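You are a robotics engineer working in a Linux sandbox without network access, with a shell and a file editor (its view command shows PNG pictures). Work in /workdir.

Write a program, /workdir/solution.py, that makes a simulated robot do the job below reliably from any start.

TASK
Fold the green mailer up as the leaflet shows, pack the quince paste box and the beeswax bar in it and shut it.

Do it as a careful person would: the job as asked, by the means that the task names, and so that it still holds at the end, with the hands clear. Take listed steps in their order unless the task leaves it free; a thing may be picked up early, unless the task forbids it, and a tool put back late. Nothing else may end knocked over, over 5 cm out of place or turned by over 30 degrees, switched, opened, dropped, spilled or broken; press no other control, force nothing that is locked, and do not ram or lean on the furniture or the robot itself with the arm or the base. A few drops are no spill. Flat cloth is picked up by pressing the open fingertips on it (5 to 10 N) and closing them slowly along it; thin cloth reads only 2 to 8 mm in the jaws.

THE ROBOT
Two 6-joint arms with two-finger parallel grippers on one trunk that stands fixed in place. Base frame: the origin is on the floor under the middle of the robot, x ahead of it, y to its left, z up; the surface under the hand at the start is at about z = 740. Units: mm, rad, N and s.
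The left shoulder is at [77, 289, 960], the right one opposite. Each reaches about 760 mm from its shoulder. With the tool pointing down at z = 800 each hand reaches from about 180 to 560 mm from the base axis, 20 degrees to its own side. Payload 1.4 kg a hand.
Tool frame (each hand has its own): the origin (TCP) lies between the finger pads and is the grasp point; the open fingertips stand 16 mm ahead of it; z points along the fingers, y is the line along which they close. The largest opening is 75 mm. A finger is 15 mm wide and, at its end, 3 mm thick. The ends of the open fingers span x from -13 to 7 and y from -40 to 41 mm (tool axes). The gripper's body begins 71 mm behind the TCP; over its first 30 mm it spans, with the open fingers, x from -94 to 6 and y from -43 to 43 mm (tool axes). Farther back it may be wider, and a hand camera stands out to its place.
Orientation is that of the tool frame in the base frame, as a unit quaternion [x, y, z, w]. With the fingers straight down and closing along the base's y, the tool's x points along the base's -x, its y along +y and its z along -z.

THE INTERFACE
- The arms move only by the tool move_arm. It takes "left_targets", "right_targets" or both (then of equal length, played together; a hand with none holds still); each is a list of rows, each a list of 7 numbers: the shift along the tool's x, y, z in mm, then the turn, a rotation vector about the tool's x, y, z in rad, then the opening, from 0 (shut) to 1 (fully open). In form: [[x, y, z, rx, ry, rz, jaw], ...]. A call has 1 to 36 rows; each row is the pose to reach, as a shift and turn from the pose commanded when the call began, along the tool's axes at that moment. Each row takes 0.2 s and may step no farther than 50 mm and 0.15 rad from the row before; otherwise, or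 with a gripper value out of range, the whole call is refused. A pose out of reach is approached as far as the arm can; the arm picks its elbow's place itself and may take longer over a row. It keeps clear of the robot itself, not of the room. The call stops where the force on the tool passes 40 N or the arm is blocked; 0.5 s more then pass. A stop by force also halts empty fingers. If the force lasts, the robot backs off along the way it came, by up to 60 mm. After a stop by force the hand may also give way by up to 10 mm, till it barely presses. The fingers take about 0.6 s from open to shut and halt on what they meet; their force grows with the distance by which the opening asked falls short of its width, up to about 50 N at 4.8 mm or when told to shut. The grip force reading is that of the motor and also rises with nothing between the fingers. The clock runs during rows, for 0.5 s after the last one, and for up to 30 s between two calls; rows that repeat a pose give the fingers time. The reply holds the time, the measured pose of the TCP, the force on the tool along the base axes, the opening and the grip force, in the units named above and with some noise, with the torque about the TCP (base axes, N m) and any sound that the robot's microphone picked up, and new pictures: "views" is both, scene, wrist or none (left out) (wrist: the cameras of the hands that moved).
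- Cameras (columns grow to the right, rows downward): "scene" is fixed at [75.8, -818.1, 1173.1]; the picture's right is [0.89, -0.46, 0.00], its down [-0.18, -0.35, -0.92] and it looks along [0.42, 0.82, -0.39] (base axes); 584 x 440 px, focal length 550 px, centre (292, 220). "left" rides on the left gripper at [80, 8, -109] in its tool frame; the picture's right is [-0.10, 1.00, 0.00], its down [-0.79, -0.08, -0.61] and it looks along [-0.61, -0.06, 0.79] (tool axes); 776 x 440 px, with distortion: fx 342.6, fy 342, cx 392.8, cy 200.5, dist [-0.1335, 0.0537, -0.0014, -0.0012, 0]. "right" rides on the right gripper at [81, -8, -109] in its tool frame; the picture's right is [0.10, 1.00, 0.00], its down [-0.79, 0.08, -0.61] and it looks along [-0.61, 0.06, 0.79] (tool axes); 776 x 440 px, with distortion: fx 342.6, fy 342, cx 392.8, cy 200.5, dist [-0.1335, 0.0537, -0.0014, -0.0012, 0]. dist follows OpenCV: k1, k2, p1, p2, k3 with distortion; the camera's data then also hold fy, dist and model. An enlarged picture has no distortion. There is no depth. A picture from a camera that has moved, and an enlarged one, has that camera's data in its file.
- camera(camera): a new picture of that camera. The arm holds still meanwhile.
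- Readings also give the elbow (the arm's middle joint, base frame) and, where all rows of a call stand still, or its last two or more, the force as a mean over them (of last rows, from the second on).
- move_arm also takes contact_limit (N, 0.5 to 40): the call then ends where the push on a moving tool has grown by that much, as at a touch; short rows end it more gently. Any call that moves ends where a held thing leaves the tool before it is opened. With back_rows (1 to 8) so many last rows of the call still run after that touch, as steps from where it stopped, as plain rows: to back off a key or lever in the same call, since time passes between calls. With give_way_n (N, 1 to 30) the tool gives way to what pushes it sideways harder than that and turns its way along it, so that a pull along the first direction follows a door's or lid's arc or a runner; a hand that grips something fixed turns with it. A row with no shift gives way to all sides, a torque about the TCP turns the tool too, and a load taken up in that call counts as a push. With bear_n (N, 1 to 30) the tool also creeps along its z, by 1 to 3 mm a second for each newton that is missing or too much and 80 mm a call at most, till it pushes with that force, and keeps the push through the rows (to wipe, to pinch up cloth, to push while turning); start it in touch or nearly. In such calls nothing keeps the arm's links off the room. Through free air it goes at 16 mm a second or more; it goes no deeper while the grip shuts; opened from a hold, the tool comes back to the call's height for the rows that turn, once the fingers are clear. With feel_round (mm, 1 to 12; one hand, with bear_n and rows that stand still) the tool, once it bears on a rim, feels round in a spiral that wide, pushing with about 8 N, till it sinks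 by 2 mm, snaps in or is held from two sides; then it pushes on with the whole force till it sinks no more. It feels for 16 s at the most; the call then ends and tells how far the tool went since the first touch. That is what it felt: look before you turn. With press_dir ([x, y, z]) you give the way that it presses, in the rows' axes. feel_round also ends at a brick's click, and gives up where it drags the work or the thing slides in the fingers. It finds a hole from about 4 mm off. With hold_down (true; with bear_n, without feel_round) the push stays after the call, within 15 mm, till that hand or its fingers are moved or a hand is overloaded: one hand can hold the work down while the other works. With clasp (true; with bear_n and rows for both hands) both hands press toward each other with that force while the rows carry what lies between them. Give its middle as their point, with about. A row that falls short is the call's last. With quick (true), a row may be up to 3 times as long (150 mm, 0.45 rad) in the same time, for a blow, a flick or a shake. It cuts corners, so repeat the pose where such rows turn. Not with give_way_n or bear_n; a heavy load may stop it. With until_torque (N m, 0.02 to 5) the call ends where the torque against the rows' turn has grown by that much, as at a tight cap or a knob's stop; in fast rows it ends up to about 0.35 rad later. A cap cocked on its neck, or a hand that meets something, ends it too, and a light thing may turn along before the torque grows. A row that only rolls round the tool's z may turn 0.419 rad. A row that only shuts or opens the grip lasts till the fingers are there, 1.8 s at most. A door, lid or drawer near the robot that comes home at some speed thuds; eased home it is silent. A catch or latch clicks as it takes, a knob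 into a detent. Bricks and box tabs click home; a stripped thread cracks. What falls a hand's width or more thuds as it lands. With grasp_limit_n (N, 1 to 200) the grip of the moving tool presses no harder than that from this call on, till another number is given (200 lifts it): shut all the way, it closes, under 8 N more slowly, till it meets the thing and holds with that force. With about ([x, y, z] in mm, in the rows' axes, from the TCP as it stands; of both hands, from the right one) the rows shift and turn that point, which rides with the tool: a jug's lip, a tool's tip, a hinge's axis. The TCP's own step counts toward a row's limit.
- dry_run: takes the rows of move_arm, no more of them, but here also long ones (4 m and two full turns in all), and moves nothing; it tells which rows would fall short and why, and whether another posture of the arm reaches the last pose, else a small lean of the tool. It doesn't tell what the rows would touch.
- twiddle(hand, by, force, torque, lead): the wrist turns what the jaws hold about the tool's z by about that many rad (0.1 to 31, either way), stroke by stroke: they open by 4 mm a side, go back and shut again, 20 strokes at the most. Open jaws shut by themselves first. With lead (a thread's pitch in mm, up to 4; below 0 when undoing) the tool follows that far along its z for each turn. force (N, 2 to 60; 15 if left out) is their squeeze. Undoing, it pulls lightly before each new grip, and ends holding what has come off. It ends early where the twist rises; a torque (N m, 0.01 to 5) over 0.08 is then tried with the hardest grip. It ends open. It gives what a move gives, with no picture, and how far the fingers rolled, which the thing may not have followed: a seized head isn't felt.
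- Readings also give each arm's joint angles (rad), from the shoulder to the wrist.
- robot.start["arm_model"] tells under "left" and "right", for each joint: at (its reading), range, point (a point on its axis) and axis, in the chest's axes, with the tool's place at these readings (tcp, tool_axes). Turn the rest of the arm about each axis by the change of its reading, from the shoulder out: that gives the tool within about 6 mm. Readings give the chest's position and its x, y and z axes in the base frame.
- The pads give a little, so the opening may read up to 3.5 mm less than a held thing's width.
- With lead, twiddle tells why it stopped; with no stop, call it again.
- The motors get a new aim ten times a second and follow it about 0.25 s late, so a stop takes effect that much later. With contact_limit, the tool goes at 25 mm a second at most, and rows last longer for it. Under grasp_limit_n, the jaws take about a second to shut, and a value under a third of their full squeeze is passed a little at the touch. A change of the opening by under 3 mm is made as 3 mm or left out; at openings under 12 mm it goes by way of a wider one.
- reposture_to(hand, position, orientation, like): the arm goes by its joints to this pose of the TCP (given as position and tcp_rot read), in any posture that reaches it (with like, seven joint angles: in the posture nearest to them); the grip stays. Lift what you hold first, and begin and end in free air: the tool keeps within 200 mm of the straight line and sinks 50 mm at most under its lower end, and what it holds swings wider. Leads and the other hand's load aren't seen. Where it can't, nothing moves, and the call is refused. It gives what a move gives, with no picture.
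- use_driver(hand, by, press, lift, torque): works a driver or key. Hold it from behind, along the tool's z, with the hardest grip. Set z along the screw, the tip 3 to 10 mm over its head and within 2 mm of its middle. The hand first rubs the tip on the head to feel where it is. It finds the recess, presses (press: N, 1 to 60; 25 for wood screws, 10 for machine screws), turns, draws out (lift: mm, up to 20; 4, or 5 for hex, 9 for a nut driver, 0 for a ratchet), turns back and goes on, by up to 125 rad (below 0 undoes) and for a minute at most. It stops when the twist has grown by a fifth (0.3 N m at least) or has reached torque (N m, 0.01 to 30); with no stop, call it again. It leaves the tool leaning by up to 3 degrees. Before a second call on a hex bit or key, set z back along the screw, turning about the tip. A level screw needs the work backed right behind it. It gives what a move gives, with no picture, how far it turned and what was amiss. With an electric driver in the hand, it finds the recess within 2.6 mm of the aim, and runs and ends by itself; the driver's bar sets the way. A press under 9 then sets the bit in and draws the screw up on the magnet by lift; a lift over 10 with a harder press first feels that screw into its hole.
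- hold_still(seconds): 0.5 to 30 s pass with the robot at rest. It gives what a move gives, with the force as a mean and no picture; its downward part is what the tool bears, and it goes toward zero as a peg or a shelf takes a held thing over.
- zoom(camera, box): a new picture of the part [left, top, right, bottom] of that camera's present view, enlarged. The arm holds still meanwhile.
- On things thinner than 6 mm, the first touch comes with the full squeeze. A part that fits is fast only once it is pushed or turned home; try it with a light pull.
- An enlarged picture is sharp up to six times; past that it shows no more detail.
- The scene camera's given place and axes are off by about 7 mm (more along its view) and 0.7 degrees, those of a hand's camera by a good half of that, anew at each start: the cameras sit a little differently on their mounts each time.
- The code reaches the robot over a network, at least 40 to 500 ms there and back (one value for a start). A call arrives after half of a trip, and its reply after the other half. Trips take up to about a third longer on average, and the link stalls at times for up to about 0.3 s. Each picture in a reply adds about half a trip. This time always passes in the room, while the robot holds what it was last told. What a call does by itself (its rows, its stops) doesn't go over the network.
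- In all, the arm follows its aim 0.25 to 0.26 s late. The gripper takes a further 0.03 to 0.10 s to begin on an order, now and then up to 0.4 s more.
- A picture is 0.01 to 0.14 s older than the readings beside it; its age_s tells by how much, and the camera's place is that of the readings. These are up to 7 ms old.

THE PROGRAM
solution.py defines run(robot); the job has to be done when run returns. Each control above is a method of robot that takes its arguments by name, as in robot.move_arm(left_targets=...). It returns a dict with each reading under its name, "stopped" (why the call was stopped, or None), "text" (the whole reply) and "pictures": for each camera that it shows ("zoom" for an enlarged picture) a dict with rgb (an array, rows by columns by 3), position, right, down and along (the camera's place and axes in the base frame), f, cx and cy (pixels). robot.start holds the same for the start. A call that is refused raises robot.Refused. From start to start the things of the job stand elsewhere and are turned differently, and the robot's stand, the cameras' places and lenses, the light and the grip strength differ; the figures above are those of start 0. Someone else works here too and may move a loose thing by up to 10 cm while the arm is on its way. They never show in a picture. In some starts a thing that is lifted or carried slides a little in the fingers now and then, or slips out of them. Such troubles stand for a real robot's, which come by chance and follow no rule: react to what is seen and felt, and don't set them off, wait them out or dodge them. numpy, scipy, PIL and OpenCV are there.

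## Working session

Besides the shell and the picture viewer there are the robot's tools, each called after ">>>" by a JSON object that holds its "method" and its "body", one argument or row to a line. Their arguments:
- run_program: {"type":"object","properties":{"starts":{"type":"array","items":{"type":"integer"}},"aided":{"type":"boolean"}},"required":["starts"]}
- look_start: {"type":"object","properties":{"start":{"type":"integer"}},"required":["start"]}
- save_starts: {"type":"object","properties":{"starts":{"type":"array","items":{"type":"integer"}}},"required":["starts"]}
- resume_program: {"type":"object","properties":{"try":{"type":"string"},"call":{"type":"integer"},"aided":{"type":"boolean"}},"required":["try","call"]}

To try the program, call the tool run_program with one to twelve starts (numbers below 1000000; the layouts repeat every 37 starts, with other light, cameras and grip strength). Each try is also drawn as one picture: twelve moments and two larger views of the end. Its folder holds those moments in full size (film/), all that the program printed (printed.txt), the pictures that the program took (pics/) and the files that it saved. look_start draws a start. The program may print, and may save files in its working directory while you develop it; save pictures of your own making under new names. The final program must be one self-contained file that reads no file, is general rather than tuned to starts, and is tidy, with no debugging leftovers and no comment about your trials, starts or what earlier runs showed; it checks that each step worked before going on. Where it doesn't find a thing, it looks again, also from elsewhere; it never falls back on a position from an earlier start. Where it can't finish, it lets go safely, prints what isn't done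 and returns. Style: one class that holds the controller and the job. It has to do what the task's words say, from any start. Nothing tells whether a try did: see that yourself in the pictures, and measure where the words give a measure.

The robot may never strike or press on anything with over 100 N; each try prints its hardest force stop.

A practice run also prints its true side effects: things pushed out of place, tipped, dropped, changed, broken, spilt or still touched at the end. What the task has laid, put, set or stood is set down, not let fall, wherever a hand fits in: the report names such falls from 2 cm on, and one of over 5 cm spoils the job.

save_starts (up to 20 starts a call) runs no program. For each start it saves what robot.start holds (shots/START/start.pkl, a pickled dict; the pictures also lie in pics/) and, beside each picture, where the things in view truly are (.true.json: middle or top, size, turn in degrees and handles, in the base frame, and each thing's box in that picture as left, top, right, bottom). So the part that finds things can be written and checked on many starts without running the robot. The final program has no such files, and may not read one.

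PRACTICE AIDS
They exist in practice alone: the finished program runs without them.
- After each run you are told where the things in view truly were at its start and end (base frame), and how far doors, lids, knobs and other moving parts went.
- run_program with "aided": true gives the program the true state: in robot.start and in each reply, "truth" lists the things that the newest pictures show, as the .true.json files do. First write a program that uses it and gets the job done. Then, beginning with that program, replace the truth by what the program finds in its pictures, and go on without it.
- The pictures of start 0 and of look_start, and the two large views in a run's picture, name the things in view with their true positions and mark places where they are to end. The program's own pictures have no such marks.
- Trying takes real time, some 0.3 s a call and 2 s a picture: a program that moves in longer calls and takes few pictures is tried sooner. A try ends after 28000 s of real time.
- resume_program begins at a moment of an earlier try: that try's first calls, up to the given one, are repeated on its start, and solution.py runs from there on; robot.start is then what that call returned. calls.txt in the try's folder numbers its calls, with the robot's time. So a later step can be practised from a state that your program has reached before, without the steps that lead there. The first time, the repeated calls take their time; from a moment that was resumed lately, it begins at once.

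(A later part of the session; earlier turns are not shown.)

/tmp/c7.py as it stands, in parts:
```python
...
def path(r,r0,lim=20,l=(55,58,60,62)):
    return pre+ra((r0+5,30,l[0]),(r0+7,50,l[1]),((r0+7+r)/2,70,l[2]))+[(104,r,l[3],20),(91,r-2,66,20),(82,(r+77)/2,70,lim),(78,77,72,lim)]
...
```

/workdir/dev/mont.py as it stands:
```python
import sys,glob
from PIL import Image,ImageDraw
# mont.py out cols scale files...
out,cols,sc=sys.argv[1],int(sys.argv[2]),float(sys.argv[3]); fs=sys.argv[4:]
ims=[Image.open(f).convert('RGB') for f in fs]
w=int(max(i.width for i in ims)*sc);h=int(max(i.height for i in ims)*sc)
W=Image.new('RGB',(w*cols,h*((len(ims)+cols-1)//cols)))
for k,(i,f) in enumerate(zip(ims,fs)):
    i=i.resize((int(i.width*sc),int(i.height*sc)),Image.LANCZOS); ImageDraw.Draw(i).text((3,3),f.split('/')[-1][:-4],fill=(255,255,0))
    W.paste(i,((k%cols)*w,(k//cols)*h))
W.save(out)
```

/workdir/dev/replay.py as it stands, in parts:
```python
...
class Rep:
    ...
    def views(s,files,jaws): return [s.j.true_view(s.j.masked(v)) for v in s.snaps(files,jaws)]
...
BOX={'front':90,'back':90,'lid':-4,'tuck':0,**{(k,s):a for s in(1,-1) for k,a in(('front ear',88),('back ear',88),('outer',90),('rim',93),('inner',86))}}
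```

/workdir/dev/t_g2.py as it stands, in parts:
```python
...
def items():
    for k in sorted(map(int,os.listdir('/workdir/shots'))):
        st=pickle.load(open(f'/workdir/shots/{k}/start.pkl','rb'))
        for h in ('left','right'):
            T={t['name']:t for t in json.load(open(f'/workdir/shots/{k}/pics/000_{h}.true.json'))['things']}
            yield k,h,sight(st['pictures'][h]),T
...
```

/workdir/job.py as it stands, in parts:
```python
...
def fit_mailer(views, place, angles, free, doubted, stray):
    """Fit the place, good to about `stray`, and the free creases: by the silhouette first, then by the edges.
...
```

View /workdir/runs/096_start99/film.png

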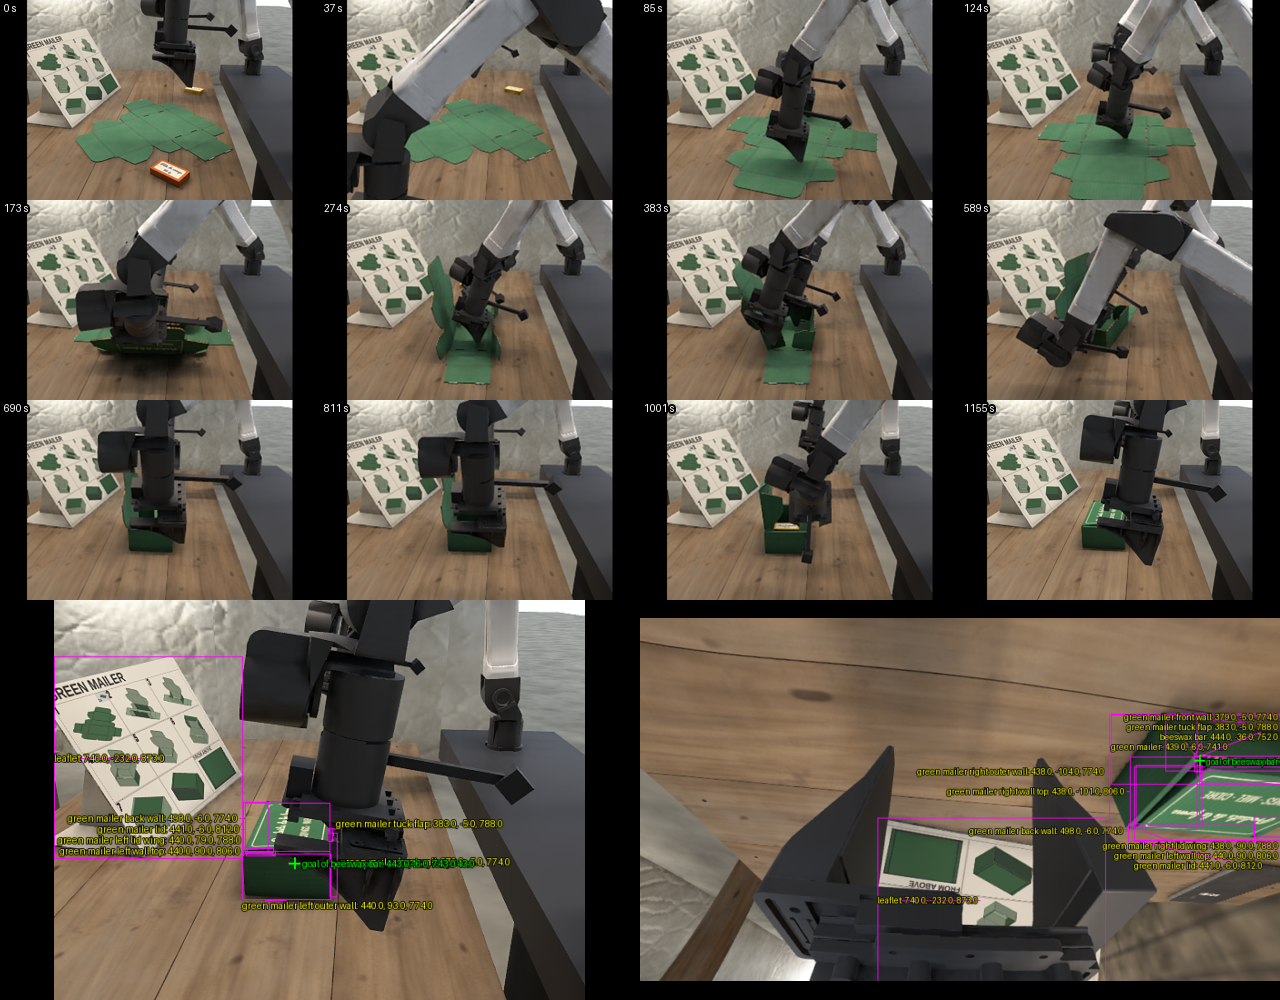

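```bash
cd /workdir && ls runs/096_start99 runs/096_start99/film && ls runs/096_start99/pics | tail -12 && for s in 99 106 108 95 68 98; do echo "== $s"; tail -22 runs/096_start$s/calls.txt | cut -c1-230; done
```

```text
runs/096_start99:
calls.txt
film
film.png
pics
printed.txt
solution.py

runs/096_start99/film:
00_0s.png
01_37s.png
02_85s.png
03_124s.png
04_173s.png
05_274s.png
06_383s.png
07_589s.png
08_690s.png
09_811s.png
10_1001s.png
11_1155s.png
685_right.json
685_right.png
706_left.json
706_left.png
707_right.json
707_right.png
714_left.json
714_left.png
742_left.json
742_left.png
743_right.json
743_right.png
== 99
663 1101.1 s move_arm
664 1102.1 s move_arm
665 1103.9 s move_arm
666 1105.7 s move_arm
667 1106.9 s move_arm
668 1108.1 s move_arm
669 1109.5 s move_arm
670 1110.9 s move_arm
671 1112.4 s move_arm
672 1113.8 s move_arm
673 1116.2 s move_arm
674 1118.0 s move_arm
675 1120.8 s move_arm
676 1123.7 s move_arm
677 1136.5 s hold_still
678 1137.9 s move_arm
679 1144.7 s hold_still
680 1149.0 s move_arm
681 1150.0 s move_arm
682 1150.3 s camera
683 1150.8 s camera
684 1154.6 s move_arm
== 106
628 895.6 s move_arm
629 896.4 s move_arm
630 898.0 s move_arm
631 899.0 s move_arm
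632 900.0 s move_arm
633 901.0 s move_arm
634 902.8 s move_arm
635 904.0 s move_arm
636 905.2 s move_arm
637 906.4 s move_arm
638 908.6 s move_arm
639 910.0 s move_arm
640 912.6 s move_arm
641 915.3 s move_arm
642 927.9 s hold_still
643 929.1 s move_arm
644 935.7 s hold_still
645 939.6 s move_arm
646 940.4 s move_arm
647 940.5 s camera
648 940.7 s camera
649 944.3 s move_arm
== 108
607 853.6 s move_arm
608 854.4 s move_arm
609 855.6 s move_arm
610 856.5 s move_arm
611 857.5 s move_arm
612 858.5 s move_arm
613 859.7 s move_arm
614 860.9 s move_arm
615 862.0 s move_arm
616 863.2 s move_arm
617 865.4 s move_arm
618 866.8 s move_arm
619 869.4 s move_arm
620 872.0 s move_arm
621 884.5 s hold_still
622 885.7 s move_arm
623 892.3 s hold_still
624 896.4 s move_arm
625 897.1 s move_arm
626 897.2 s camera
627 897.4 s camera
628 901.0 s move_arm
== 95
588 999.3 s move_arm
589 1000.3 s move_arm
590 1001.6 s move_arm
591 1002.9 s move_arm
592 1004.1 s move_arm
593 1005.5 s move_arm
594 1007.4 s move_arm
595 1008.9 s move_arm
596 1010.3 s move_arm
597 1011.7 s move_arm
598 1014.2 s move_arm
599 1015.9 s move_arm
600 1018.7 s move_arm
601 1021.6 s move_arm
602 1034.4 s hold_still
603 1035.9 s move_arm
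604 1042.7 s hold_still
605 1047.1 s move_arm
606 1048.1 s move_arm
607 1048.5 s camera
608 1049.0 s camera
609 1052.9 s move_arm
== 68
585 938.1 s move_arm
586 939.6 s move_arm
587 941.0 s move_arm
588 942.8 s move_arm
589 943.8 s move_arm
590 945.0 s move_arm
591 946.0 s move_arm
592 947.1 s move_arm
593 948.3 s move_arm
594 949.7 s move_arm
595 952.0 s move_arm
596 953.6 s move_arm
597 956.4 s move_arm
598 959.2 s move_arm
599 971.9 s hold_still
600 973.3 s move_arm
601 980.0 s hold_still
602 984.1 s move_arm
603 985.1 s move_arm
604 985.3 s camera
605 985.8 s camera
606 989.7 s move_arm
== 98
591 830.2 s move_arm
592 831.0 s move_arm
593 832.0 s move_arm
594 832.9 s move_arm
595 833.9 s move_arm
596 834.9 s move_arm
597 836.0 s move_arm
598 837.2 s move_arm
599 838.4 s move_arm
600 839.5 s move_arm
601 841.7 s move_arm
602 843.1 s move_arm
603 845.7 s move_arm
604 848.3 s move_arm
605 860.8 s hold_still
606 862.0 s move_arm
607 868.6 s hold_still
608 872.6 s move_arm
609 873.4 s move_arm
610 873.5 s camera
611 873.6 s camera
612 877.3 s move_arm
```

```bash
cd /workdir; cat dev/pic_of.py; cat /tmp/mk.py
```

```text
"""pic_of.py RUN call... -> montage of the pictures taken at these calls"""
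import sys,glob,os
run=sys.argv[1]; L=[l.split() for l in open(f'/workdir/runs/{run}/calls.txt')]
cams=[int(l[0]) for l in L if l[3] in('camera','zoom')]
fs=sorted(f for f in glob.glob(f'/workdir/runs/{run}/pics/*.png') if not os.path.basename(f).startswith('000'))
assert len(cams)==len(fs),(len(cams),len(fs))
print(' '.join(fs[cams.index(int(c))] for c in sys.argv[2:]))
import sys; sys.path.insert(0,'/workdir/dev')
from replay import *
import subprocess
run='092_start69'; r=Rep(run,69)
P=lambda *c: subprocess.check_output(['python3','/workdir/dev/pic_of.py',run,*map(str,c)]).decode().split()
sh=[]
for c in (87,91,95,99): sh+=r.snaps(P(c,c+1),75)
print(r.j.fit_arms(sh),r.j.place)
an={**BOX,'front':88,'back':88,('outer',1):39,('rim',1):0,('inner',1):16}
for c in (366,424,431):
    a=dict(an)
    if c==366: a.update({('outer',1):0,('inner',1):0})
    v=r.views(P(c,c+1),75); f=fit_mailer(v,np.array([450,30,-90.]),a,['front','back','lid',('outer',1),('inner',1)],[],55); print(c,f)
    j=r.j; place=f[1]
    d=dict(flaws=j.flaws,mount=j.mount,place=place,home=np.array([425,0,-90.]),angles={**a,**f[2]},loose=('front','back','lid'),parked={'quince paste box':(np.array([435,460,740.]),0.),'beeswax bar':(np.array([435,-460,740.]),0.)},clicks=2)
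    pickle.dump(d,open(f'/workdir/runs/{run}/at{c+1}.pkl','wb'))
```

```bash
cd /workdir && f=""; for s in 99 106 108 95 68 98; do f="$f $(ls runs/096_start$s/pics/*.png | tail -2)"; done; python dev/mont.py /tmp/ends.png 2 0.8 $f
```

```text
(no output)
```

View /tmp/ends.png

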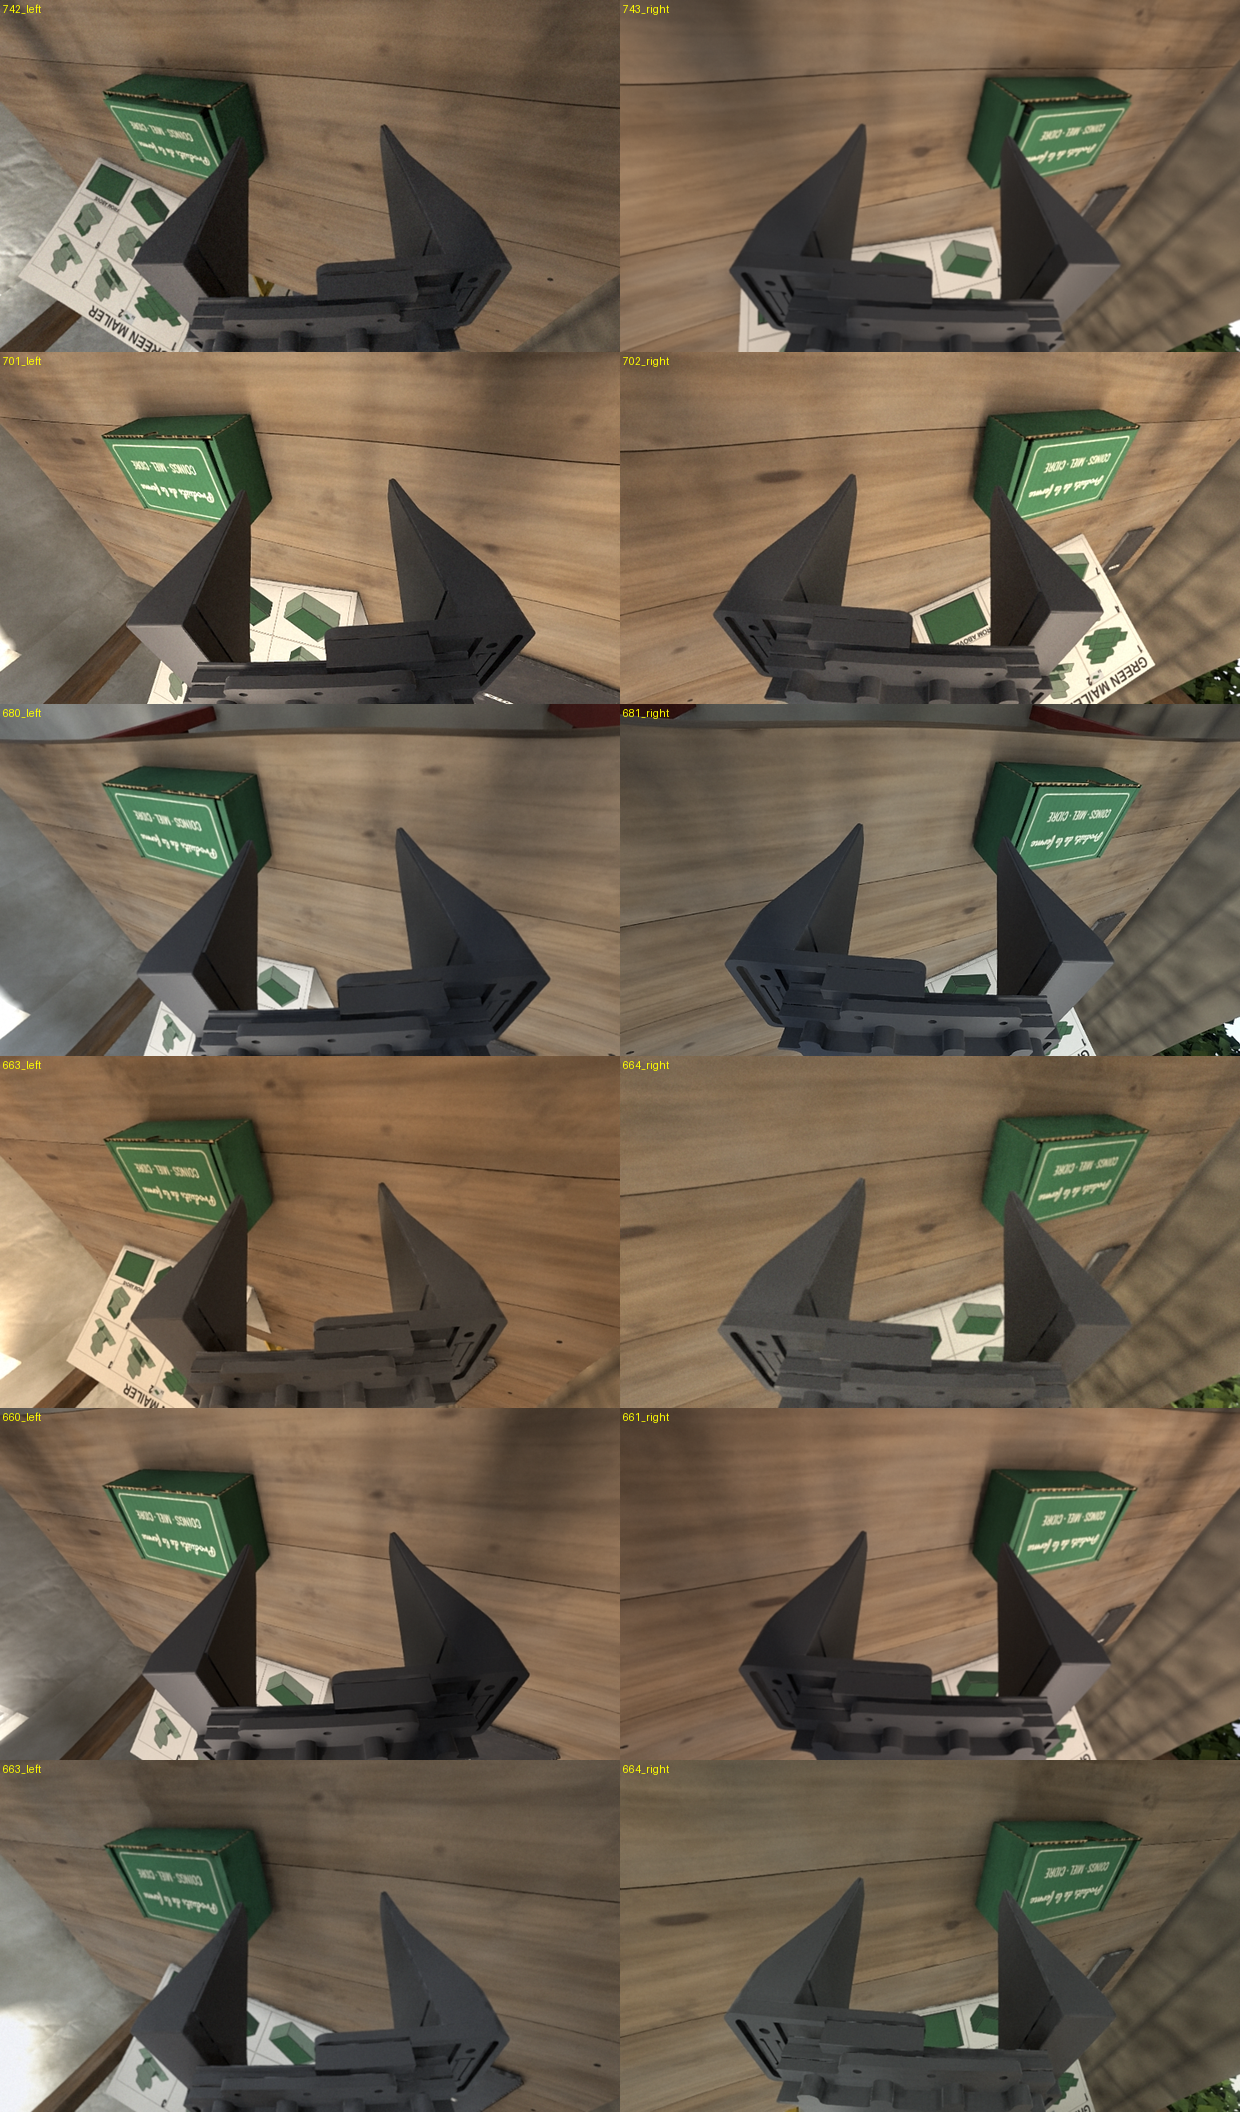

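```bash
cd /workdir && cat dev/replay.py && grep -n camera runs/096_start99/calls.txt | awk '{printf "%s ",$1}'; echo; sed -n 636,664p runs/096_start99/calls.txt; ls shots | tr '\n' ' '; sed -n '/def survey/,/^    def [a-z_]*(self.*:$/p' job.py; sed -n '/def recognise/,/def survey/p' job.py; sed -n '/def unload/,/def withdraw/p' job.py | head -60
```

```text
"""Rebuild views of a plain run from its pics folder."""
import sys,json,glob,pickle,os,numpy as np,cv2
sys.path.insert(0,'/workdir')
import job
from job import *
from PIL import Image
np.set_printoptions(precision=1,suppress=True,linewidth=170)
def load(p):
    d=json.load(open(p[:-4]+'.json')); d['rgb']=np.array(Image.open(p).convert('RGB'))
    if 'dist' in d: d['dist']=np.array(d['dist'])
    return sight(d)
class Rep:
    def __init__(s,run,start):
        s.dir=f'/workdir/runs/{run}/pics'; st=pickle.load(open(f'/workdir/shots/{start}/start.pkl','rb'))
        class R: pass
        R.start=st; s.j=Packer(R); s.rel={}
        for h in HANDS:
            v=sight(st['pictures'][h]); p,r=s.j.reading(h); s.rel[h]=((v['position']-p)@r, r.T@v['axes'])
        s.files=sorted(f for f in glob.glob(s.dir+'/*.png') if not os.path.basename(f).startswith('000'))
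        f=f'/workdir/runs/{run}/cal.pkl'
        if os.path.exists(f): s.j.flaws,s.j.mount,pl=pickle.load(open(f,'rb')); s.j.put(pl)
        else:
            sh=[]
            for a,b in zip(s.files[0:8:2],s.files[1:8:2]): sh+=s.snaps([a,b],75)
            print('calib',s.j.fit_arms(sh)); pickle.dump((s.j.flaws,s.j.mount,s.j.place),open(f,'wb'))
    def snaps(s,files,jaws):
        vs=[]
        for f in files:
            if not isinstance(f,str): f=glob.glob(f'{s.dir}/{f:03d}_*.png')[0]
            h='left' if 'left' in os.path.basename(f) else 'right'; v=load(f); r=v['axes']@s.rel[h][1].T
            vs.append(dict(v,hand=h,tool=(v['position']-r@s.rel[h][0],r)))
        jaws=[jaws]*len(vs) if np.isscalar(jaws) else jaws
        for v in vs: v['grippers']=[(w['hand'],w['tool'],j) for w,j in zip(vs,jaws)]
        return vs
    def views(s,files,jaws): return [s.j.true_view(s.j.masked(v)) for v in s.snaps(files,jaws)]
def overlay(views,fits,out='/workdir/pics/m.png'):
    ims=[]
    for v in views:
        im=v['rgb'].copy(); im[np.isnan(v['green'])]//=2
        for (pl,an),c in zip(fits,((255,255,0),(255,0,255),(0,255,255))):
            for x,y in project(v,carried(folded(pl,an),PANEL,BORDER+Z*1.5)):
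                if np.isfinite(x): cv2.circle(im,(int(x),int(y)),1,c,-1)
        ims.append(im)
    Image.fromarray(np.hstack(ims)).save(out)
BOX={'front':90,'back':90,'lid':-4,'tuck':0,**{(k,s):a for s in(1,-1) for k,a in(('front ear',88),('back ear',88),('outer',90),('rim',93),('inner',86))}}
3:3 4:4 7:7 8:8 11:11 12:12 15:15 16:16 18:18 28:28 39:39 40:40 48:48 49:49 57:57 58:58 60:60 61:61 74:74 91:91 99:99 124:124 125:125 127:127 128:128 131:131 132:132 146:146 147:147 149:149 150:150 178:178 193:193 194:194 222:222 237:237 238:238 260:260 267:267 286:286 287:287 289:289 290:290 305:305 314:314 321:321 353:353 381:381 382:382 384:384 385:385 388:388 389:389 392:392 393:393 407:407 408:408 410:410 411:411 424:424 456:456 480:480 481:481 483:483 490:490 491:491 493:493 494:494 503:503 506:506 507:507 509:509 516:516 517:517 519:519 520:520 529:529 532:532 533:533 536:536 537:537 546:546 564:564 565:565 567:567 568:568 576:576 596:596 597:597 600:600 601:601 615:615 616:616 618:618 619:619 627:627 647:647 648:648 655:655 682:682 683:683 
636 1055.7 s move_arm
637 1057.3 s move_arm
638 1058.9 s hold_still
639 1060.3 s move_arm
640 1061.3 s move_arm
641 1062.5 s move_arm
642 1064.1 s move_arm
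643 1065.6 s move_arm
644 1067.3 s move_arm
645 1071.6 s move_arm
646 1072.6 s move_arm
647 1072.9 s camera
648 1073.3 s camera
649 1077.3 s move_arm
650 1079.0 s move_arm
651 1080.4 s move_arm
652 1081.8 s move_arm
653 1083.2 s move_arm
654 1084.8 s move_arm
655 1085.2 s camera
656 1091.2 s move_arm
657 1092.2 s move_arm
658 1093.7 s move_arm
659 1095.2 s move_arm
660 1096.5 s move_arm
661 1098.0 s move_arm
662 1099.6 s move_arm
663 1101.1 s move_arm
664 1102.1 s move_arm
0 1 10 11 12 13 14 15 16 17 18 19 2 3 30 32 34 37 38 39 4 40 41 42 43 44 45 46 47 48 49 5 50 51 52 53 54 55 56 6 60 62 69 7 71 74 75 76 77 78 79 8 80 81 82 83 84 85 86 87 88 89 9 90 91 92 93     def survey(self, *doubted):
        """Recognise the mailer with both hands clear of it; gives the views."""
        for nearer, apart, height, lean, tilt in ((75, 240, 150, 22, 0), (95, 200, 190, 12, -5), (50, 320, 120, 40, 0)):
            self.spread_out(max(self.centre[0] - nearer, 320), self.centre[1] / 2, apart, height, lean, tilt)
            views = [self.view(hand) for hand in HANDS]
            if self.recognise(views, *doubted):
                return views
        raise RuntimeError("the mailer cannot be made out")

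    def fit_arms(self, shots):
    def recognise(self, views, *doubted):
        """Update the mailer's place and creases from these views; tells whether it was recognised."""
        free = list(dict.fromkeys([name for name in self.loose if name in self.angles] + list(doubted)))
        fit = fit_mailer(views, self.place, self.angles, free, doubted, 12)
        if fit[0] < 0.7:
            wide = fit_mailer(views, self.place, self.angles, free, doubted, 55)
            fit = wide if wide[0] > fit[0] + 0.08 else fit
        # The two arms' cameras may disagree by some millimetres; then each view has to confirm the fit by itself.
        alone = (fit_mailer([view], fit[1], {**self.angles, **fit[2]}, free, (), 12) for view in views)
        if fit[0] < 0.5 and not all(own[0] > 0.6 and np.linalg.norm(own[1] - fit[1]) < 14 for own in alone):
            return False
        self.put(fit[1])
        self.angles.update(fit[2])
        return True

    def look(self, hands, *doubted):
        """Recognise the mailer from where these hands are, or else with the first of them drawn back for a moment."""
        views = [self.view(hand) for hand in hands]
        if self.recognise(views, *doubted):
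            return True
        position, rotation = self.aim[hands[0]]
        self.move({hands[0]: [(position - rotation[:, 2] * 60,)] * 3})
        farther = self.view(hands[0])
        self.move({hands[0]: [(position,)] * 2})
        return self.recognise([farther] + views[1:], *doubted)

    def survey(self, *doubted):
    def unload(self, *hands, rise=50.0):
        """Take the sideways strain out of pressing hands, then lift them."""
        self.move({hand: [(np.r_[self.pose(hand)[0][:2], self.aim[hand][0][2]],), (self.pose(hand)[0] + Z * rise,)]
                   for hand in hands})
        self.sync(*hands)

    def land(self, hand, point, tool, jaw=0.0, facing=None, force=4.0, height=60.0):
        """Set a fingertip down on a point, by touch."""
        self.travel({hand: tip_at(point + Z * 30, tool, jaw, facing)}, height)
        self.move({hand: [tip_at(point + Z * 5, tool, jaw, facing)]})
        self.stay([hand], 5, bear_n=force)

    def lean_on(self, hand, force, way=None):
        """Press in stages, by default partly along the fingers, and leave the hand pressing."""
        way = unit(self.aim[hand][1][:, 2] - Z) if way is None else way
        self.pressing.pop(hand, None)
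        for push in force * np.array([1, 0.9, 0.8, 0.7, 0.55]):
            if all(self.stay([hand], 3, press=way, bear_n=part * push, hold_down=True) for part in (0.5, 0.85, 1)):
                self.pressing[hand] = push, way
                break
        self.anchor[hand] = self.tip(hand)

    def trace(self, hand, path, holder=None, facing=None, limit=40.0, step=20.0):
        """Lead a fingertip through (point, tool, opening), making up for its arm's give and for the holder's drift."""
        for point, tool, jaw in path:
            lag = 1.1 * (self.tip(hand, facing, aimed=True) - self.tip(hand, facing))
            lag *= min(1, limit / max(np.linalg.norm(lag), 1))
            self.move({hand: [tip_at(point + lag + (self.drift(holder) if holder else 0), tool, jaw, facing)]}, step=step)

    # ------------------------------------------------------------ looking

    def put(self, place):
        """Take this (x, y, yaw) as the mailer's place."""
        self.place = np.array([*place[:2], wrap(place[2])])
        self.centre, self.axes = np.array([*place[:2], TABLE]), spin(Z, place[2])
        self.U, self.V = self.axes[:, 0], self.axes[:, 1]
        self.anchor = {hand: self.tip(hand) for hand in HANDS}

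    def follow(self, holder):
        self.put(self.place + self.drift(holder))

    def spot(self, u, v, z=0.0):
        return self.centre + self.axes @ (u, v, z)

    def local(self, point):
        return (point - self.centre) @ self.axes

    def height_of(self, panel, u, v):
        """How high over the table a point of the flat mailer now is."""
        return carried(folded(self.place, self.angles), [list(NET).index(panel)], [(u, v, 0)])[0, 2] - TABLE

    def at_home(self, leeway=1.0):
        """Whether the mailer lies where both hands can work on it."""
        off = self.place - self.home
        return np.linalg.norm(off[:2]) < 18 * leeway and abs(wrap(off[2])) < 6 * leeway

    def snap(self, hand):
        """A new view from a hand's camera, with both hands' readings."""
        return dict(sight(self.robot.camera(camera=hand)["pictures"][hand]), hand=hand, tool=self.reading(hand),
                    grippers=[(h, self.reading(h), self.opening(h)) for h in HANDS])
```

>>> {"method": "save_starts", "body": {
  "starts": [99,106,108,95,68,98]
}}

```text
shots/99: start.pkl, pics/000_scene.true.json, pics/000_right.true.json, pics/000_left.true.json
shots/106: start.pkl, pics/000_scene.true.json, pics/000_right.true.json, pics/000_left.true.json
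shots/108: start.pkl, pics/000_scene.true.json, pics/000_right.true.json, pics/000_left.true.json
shots/95: start.pkl, pics/000_scene.true.json, pics/000_right.true.json, pics/000_left.true.json
shots/68: start.pkl, pics/000_scene.true.json, pics/000_right.true.json, pics/000_left.true.json
shots/98: start.pkl, pics/000_scene.true.json, pics/000_right.true.json, pics/000_left.true.json
```

```bash
cd /workdir && sed -n '/def fit_arms/,/def drag_way/p' job.py | sed -n 1,60p; sed -n '/def lay_out/,/def lid_hand_first/p' job.py; sed -n '/^def fit_mailer/,/^def [a-z_]*(.*:$/p' job.py; sed -n '/def bend_tuck/,/def fold_wing(/p' job.py; sed -n '/def stay/,/def unload/p' job.py
```

```text
    def fit_arms(self, shots):
        """Fit the cameras' mounts to the fingers, then both arms' flaws to the flat mailer; gives the two worst shares."""
        fingers = []
        for hand in HANDS:
            own = [view for view in shots if view["hand"] == hand]
            view = dict(own[0], **{k: np.max([shot[k] for shot in own], 0) for k in ("green", "excess")})
            tool = view["tool"][1][None], view["tool"][0][None]
            self.mount[hand], found = fit_edges(lambda x: ([corrected(view, x)], tool), finger_outline,
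                                                MOUNT_SPREAD, (30, 20, 10, 5, 4, 4))
            fingers.append(share(found[0]))
        self.flaws = {hand: np.zeros(len(FLAW_SPREAD)) for hand in HANDS}
        start = search_blank([self.true_view(view) for view in shots])
        views = [self.masked(view) for view in shots]

        def model(x):
            flaws = dict(zip(HANDS, x[3:].reshape(2, -1)))
            return [corrected(v, self.mount[v["hand"]], flaws[v["hand"]]) for v in views], folded(start + x[:3], {})

        x, found = fit_edges(model, mailer_outline, np.r_[20, 20, 6, FLAW_SPREAD, FLAW_SPREAD], (50, 40, 25, 15, 8, 4, 4))
        self.flaws = dict(zip(HANDS, x[3:].reshape(2, -1)))
        self.put(start + x[:3])
        self.sync(*HANDS)
        return min(fingers), min((share(own) for own in found if len(own) > 70), default=0)

    def calibrate(self):
        """Find the flat mailer, and use it as a target to measure how far the cameras and arms are off their readings.

        Gives the views, and whether the mailer lay well enough under both hands."""
        for attempt in range(3):
            self.spread_out(315, 0, 140, 200, 0, -12)
            shots = [self.snap(hand) for hand in HANDS]
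            self.put(search_blank(shots))
            middle = np.clip(self.spot(0, 60)[1], -100, 100)
            for x, *posture in ((400, 115, 125, 8, 8), (400, 130, 105, 48, 12), (425, 105, 135, 15, 26)):
                self.spread_out(x, middle, *posture)
                shots += [self.snap(hand) for hand in HANDS]
            fingers, mailer = self.fit_arms(shots)
            if mailer > 0.45:
                return [self.true_view(view) for view in shots], fingers > 0.65 and mailer > 0.6
        raise RuntimeError("the flat mailer cannot be made out")

    # ------------------------------------------------------------ the goods

    def find_good(self, name, views=()):
        """A good's place and yaw: from these views, else from new ones along the table, else from the scene camera."""
        seen = spot_good(views, name)
        for x, apart, tilt in ((320, 330, -12), (380, 450, 0), (335, 220, 0), (300, 420, -20)):
            if not seen:
                self.spread_out(x, 0, apart, 190, 0, tilt)
                seen = spot_good([self.view(hand) for hand in HANDS], name)
        seen = seen or spot_good([sight(self.robot.camera(camera="scene")["pictures"]["scene"])], name)
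        if not seen:
            raise RuntimeError(f"the {name} is nowhere to be seen")
        return seen[1:]

    @staticmethod
    def easiest_grip(hand, point, yaw, tilts):
        """The easiest grip across a good: its ease, the fingertips' place, the tool and the way the tool heads."""
        grips = []
        for ahead in (spin(Z, yaw)[:, 0], -spin(Z, yaw)[:, 0]):
    def lay_out(self):
        """Bring the flat mailer home, with its lid to one side."""
        for attempt in range(8):
            self.spread_out(318 + 25 * (attempt % 2), np.clip(self.spot(0, 60)[1], -60, 60), 135, 195, 0, -11)
            views = [self.view(hand) for hand in HANDS]
            self.put(search_blank(views))
            if self.recognise(views):
                if self.at_home():
                    return
                self.drag()
        raise RuntimeError("the flat mailer cannot be slid into reach")

    def prepare(self):
        views, sure = self.calibrate()
        self.home = np.array([np.clip(self.spot(0, 60)[0], 365, 420), 0, 180 * (abs(self.place[2]) > 90)])
        for name in GOODS:
            self.park(name, views)
        self.lay_out()
        if not sure:
            self.calibrate()

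    def lid_hand_first(self):
def fit_mailer(views, place, angles, free, doubted, stray):
    """Fit the place, good to about `stray`, and the free creases: by the silhouette first, then by the edges.

    A doubted crease is tried through its whole swing. Gives the share of the outline found, the place and the angles."""
    def panels(x):
        return folded(x[:3], {**angles, **dict(zip(free, x[3:]))})

    def score(x):
        return coverage(views, panels(x)) - 14 * np.minimum(np.abs(x - start) / spread, 3).sum()

    rough = start = np.r_[place, [angles.get(name, 0) for name in free]]
    spread = np.r_[stray, stray, stray / 4, [9.0] * len(free)]
    for sweep, steps in enumerate(((0.5, 1, 1.7), (0.3, 0.8, 1.5), (0.15, 0.4, 0.9), (0.1, 0.3))):
        for name, way in zip([None] * 3 + free * (sweep > 0), np.diag(spread)):
            tried = np.r_[0, steps, np.negative(steps)]
            if name in doubted and sweep < 3:
                tried = np.r_[tried, np.arange(-4, 18) - rough @ way / (way @ way)]
            rough = max(rough + tried[:, None] * way, key=score)
    x, found = fit_edges(lambda x: (views, panels(rough + x)), mailer_outline,
                         np.r_[10, 10, 4, spread[3:]], (30, 20, 12, 6, 4, 4))
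    return share(np.concatenate(found)), (rough + x)[:3], dict(zip(free, (rough + x)[3:]))


def search_blank(views):
    def bend_tuck(self):
        """Sweep the tuck flap round with the left hand, while the right one holds the lid."""
        self.anchor["right"] = self.tip("right")
        _, v, z = self.local(self.anchor["right"])
        lid, path = np.degrees(np.arctan2(59 - v, z - 66.5)), []
        for tuck in (-35, 0, 14, 26, 38, 55, 78, 95, 108, 108):
            tool = leaning(self.U, 22, np.interp(tuck, (48, 133), (12, 40)))
            path.append((self.on_tuck(lid, tuck, -15, 47) + tool[:, 0] * 7 * np.clip((tuck - 78) / 20, -1, 1), tool, 0))
        self.travel({"left": tip_at(*path[0])}, 270)
        self.trace("left", path[1:], "right", limit=32)
        self.move({"left": [tip_at(*path[5])] + [tip_at(path[3][0] + Z * 30 - self.U * u, path[3][1]) for u in (0, 150)]})

    def crease_tuck(self):
        """Pinch the lid through its flat wing, tip it forward to have the tuck flap bent, and stand it up again."""
        def grip(lid, jaw=0.0, back=0.0):
            tool = self.wing_tool(1, lid)
            return self.on_lid(lid, 58, 78, 0) - tool[:, 2] * back, tool, jaw

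        for attempt in range(4):
            self.angles["tuck"] = 0
            self.survey("lid", "tuck")
            self.bring_home()
            if self.angles["tuck"] > 38:
                return
            self.travel({"right": tip_at(*grip(self.angles["lid"], 60, 125))}, 200)
            self.trace("right", [grip(self.angles["lid"], 60, back) for back in (50, 0)])
            self.move({"right": [(None, None, 0)]})
            if self.opening("right") > 1:
                self.trace("right", [grip(10), grip(22)], limit=10)
                self.stay(["right"], 5, bear_n=6)
                self.angles["lid"] = 22
                self.side_look(-1)
                self.bend_tuck()
                self.trace("right", [grip(8), grip(-8)], limit=10)
                self.angles["lid"] = 0
            self.release("right", 50, 125)
        raise RuntimeError("the tuck flap does not take a crease")

    def fold_wing(self, s, hand, holder, tipped):
    def stay(self, hands, rows, **options):
        return self.move({hand: [(None,)] * rows for hand in hands}, **options)

    def wait(self, seconds):
        self.state = self.robot.hold_still(seconds=seconds)

    def eased(self, hand, position, rotation, jaw):
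        """The pose, turned as little as it takes to keep the arm's joints off their limits."""
        def margin(rotation):
            return linkage(hand, *self.as_read(hand, position, rotation))[2]

        for _ in range(14):
            if margin(rotation) > 0.09:
                break
            rotation = max((spin(axis, by) @ rotation for axis in (X, Y, Z) for by in (2, -2)), key=margin)
        return position, rotation, jaw

    def travel(self, goals, height):
        """Up to this height over the table, across and down to each hand's pose; higher if that is cut short."""
        for extra in (0, 30, 60):
            ways = {}
            for hand, (position, rotation, jaw) in goals.items():
                up, over = (np.r_[at[:2], max(at[2], TABLE + height + extra)] for at in (self.aim[hand][0], position))
                ways[hand] = [(up,), (over, rotation, jaw), (position,), (position,), (position,)]
            self.move({hand: [self.eased(hand, *pose) for pose in way] for hand, way in self.cut_up(ways, 45).items()}, 46)
            self.sync(*goals)
            if all(np.linalg.norm(self.aim[hand][0] - goal[0]) < 35 for hand, goal in goals.items()):
                break

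    def rest(self, *hands, height=140.0):
        self.travel({hand: (np.array([340, 330 * SIDE[hand], 900.0]), tilted(X, 10), OPEN) for hand in hands}, height)

    def withdraw(self, hand, by):
        """Draw a hand back along its fingers, leaning it outward if that is cut short."""
        self.sync(hand)
        position, rotation = self.aim[hand]
        goal = position - rotation[:, 2] * by
        for lean in (0, 10, 20):
            self.move({hand: [(goal, spin(X, -lean * SIDE[hand]) @ rotation)]}, step=20)
            if np.linalg.norm(self.aim[hand][0] - goal) < 0.3 * by:
                break

    def release(self, hand, jaw, by):
        """Take the strain out of a gripping hand, open it this far and draw it back."""
        self.move({hand: [(self.pose(hand)[0], None, jaw)] * 3}, grasp_limit_n=200)
        self.withdraw(hand, by)

    def unload(self, *hands, rise=50.0):
```

```bash
cd /workdir && cat > dev/t_lid_end.py <<'EOF'
import sys; sys.path.insert(0,'/workdir/dev')
from replay import *
truth={99:(85.8,89.1),106:(87.3,91.0),108:(89.1,90.4),95:(89.0,90.7),68:(91.5,90.8),98:(91.5,90.8)}
for st in map(int,sys.argv[1:]):
    run=f'096_start{st}'; r=Rep(run,st); j=r.j
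    L=[l.split() for l in open(f'/workdir/runs/{run}/calls.txt')]; cams=[int(l[0]) for l in L if l[3]=='camera']
    an={**BOX,'lid':90,'tuck':88,('wing',1):95,('wing',-1):95}
    v=r.views(r.files[-2:],75)
    f=fit_mailer(v,np.array([425,0,-90.]),an,['lid','tuck'],[],55)
    f=fit_mailer(v,f[1],an,['lid','tuck'],['lid','tuck'],12)
    print(st,'true lid+back-90 %.1f'%(sum(truth[st])-90),round(f[0],2),f[1],{k:round(a,1) for k,a in f[2].items()})
    if st==99:
        an={**BOX,'lid':5,'tuck':55,('wing',1):95,('wing',-1):95}
        v=r.views([r.files[cams.index(c)] for c in (647,648)],75); f=fit_mailer(v,f[1],an,['lid','tuck'],[],30); print(f)
        d=dict(flaws=j.flaws,mount=j.mount,place=f[1],home=np.array([425,0,-90.]),angles={**an,**f[2]},loose=('lid',),parked={},clicks=4)
        pickle.dump(d,open(f'/workdir/runs/{run}/at648.pkl','wb'))
EOF
(python dev/t_lid_end.py 99 108 68 > /tmp/a.txt 2>&1 &  python dev/t_lid_end.py 106 95 98 > /tmp/b.txt 2>&1; wait); cat /tmp/a.txt /tmp/b.txt; grep -n "home = " job.py
```

```text
calib (np.float64(0.7580645161290323), np.float64(0.8884297520661157))
99 true lid+back-90 84.9 0.8 [443.6 -11.4 -91.6] {'lid': np.float64(86.2), 'tuck': np.float64(87.3)}
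(np.float64(0.8969804618117229), array([426.5,  -2.4, -91.2]), {'lid': np.float64(-4.729416926003486), 'tuck': np.float64(57.85887378710952)})
calib (np.float64(0.7983870967741935), np.float64(0.7266187050359713))
108 true lid+back-90 89.5 0.89 [433.   -3.2 -92.5] {'lid': np.float64(86.2), 'tuck': np.float64(85.6)}
calib (np.float64(0.7983870967741935), np.float64(0.819620253164557))
68 true lid+back-90 92.3 0.84 [424.6  -9.9 -91.6] {'lid': np.float64(87.6), 'tuck': np.float64(87.7)}
calib (np.float64(0.47580645161290325), np.float64(0.7767441860465116))
106 true lid+back-90 88.3 0.87 [408.5  -3.3 -88.2] {'lid': np.float64(88.1), 'tuck': np.float64(85.4)}
calib (np.float64(0.6693548387096774), np.float64(0.8326848249027238))
95 true lid+back-90 89.7 0.9 [431.5  10.7 -88.6] {'lid': np.float64(87.5), 'tuck': np.float64(85.7)}
calib (np.float64(0.7741935483870968), np.float64(0.8315217391304348))
98 true lid+back-90 92.3 0.92 [438.1   2.1 -89.7] {'lid': np.float64(86.9), 'tuck': np.float64(85.8)}
485:        self.place = self.home = self.centre = self.axes = self.U = self.V = None
961:        self.home = np.array([np.clip(self.spot(0, 60)[0], 365, 420), 0, 180 * (abs(self.place[2]) > 90)])
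1008:        self.home = np.array([np.clip(self.centre[0] + 15, 410, 425), 0, -90])
```

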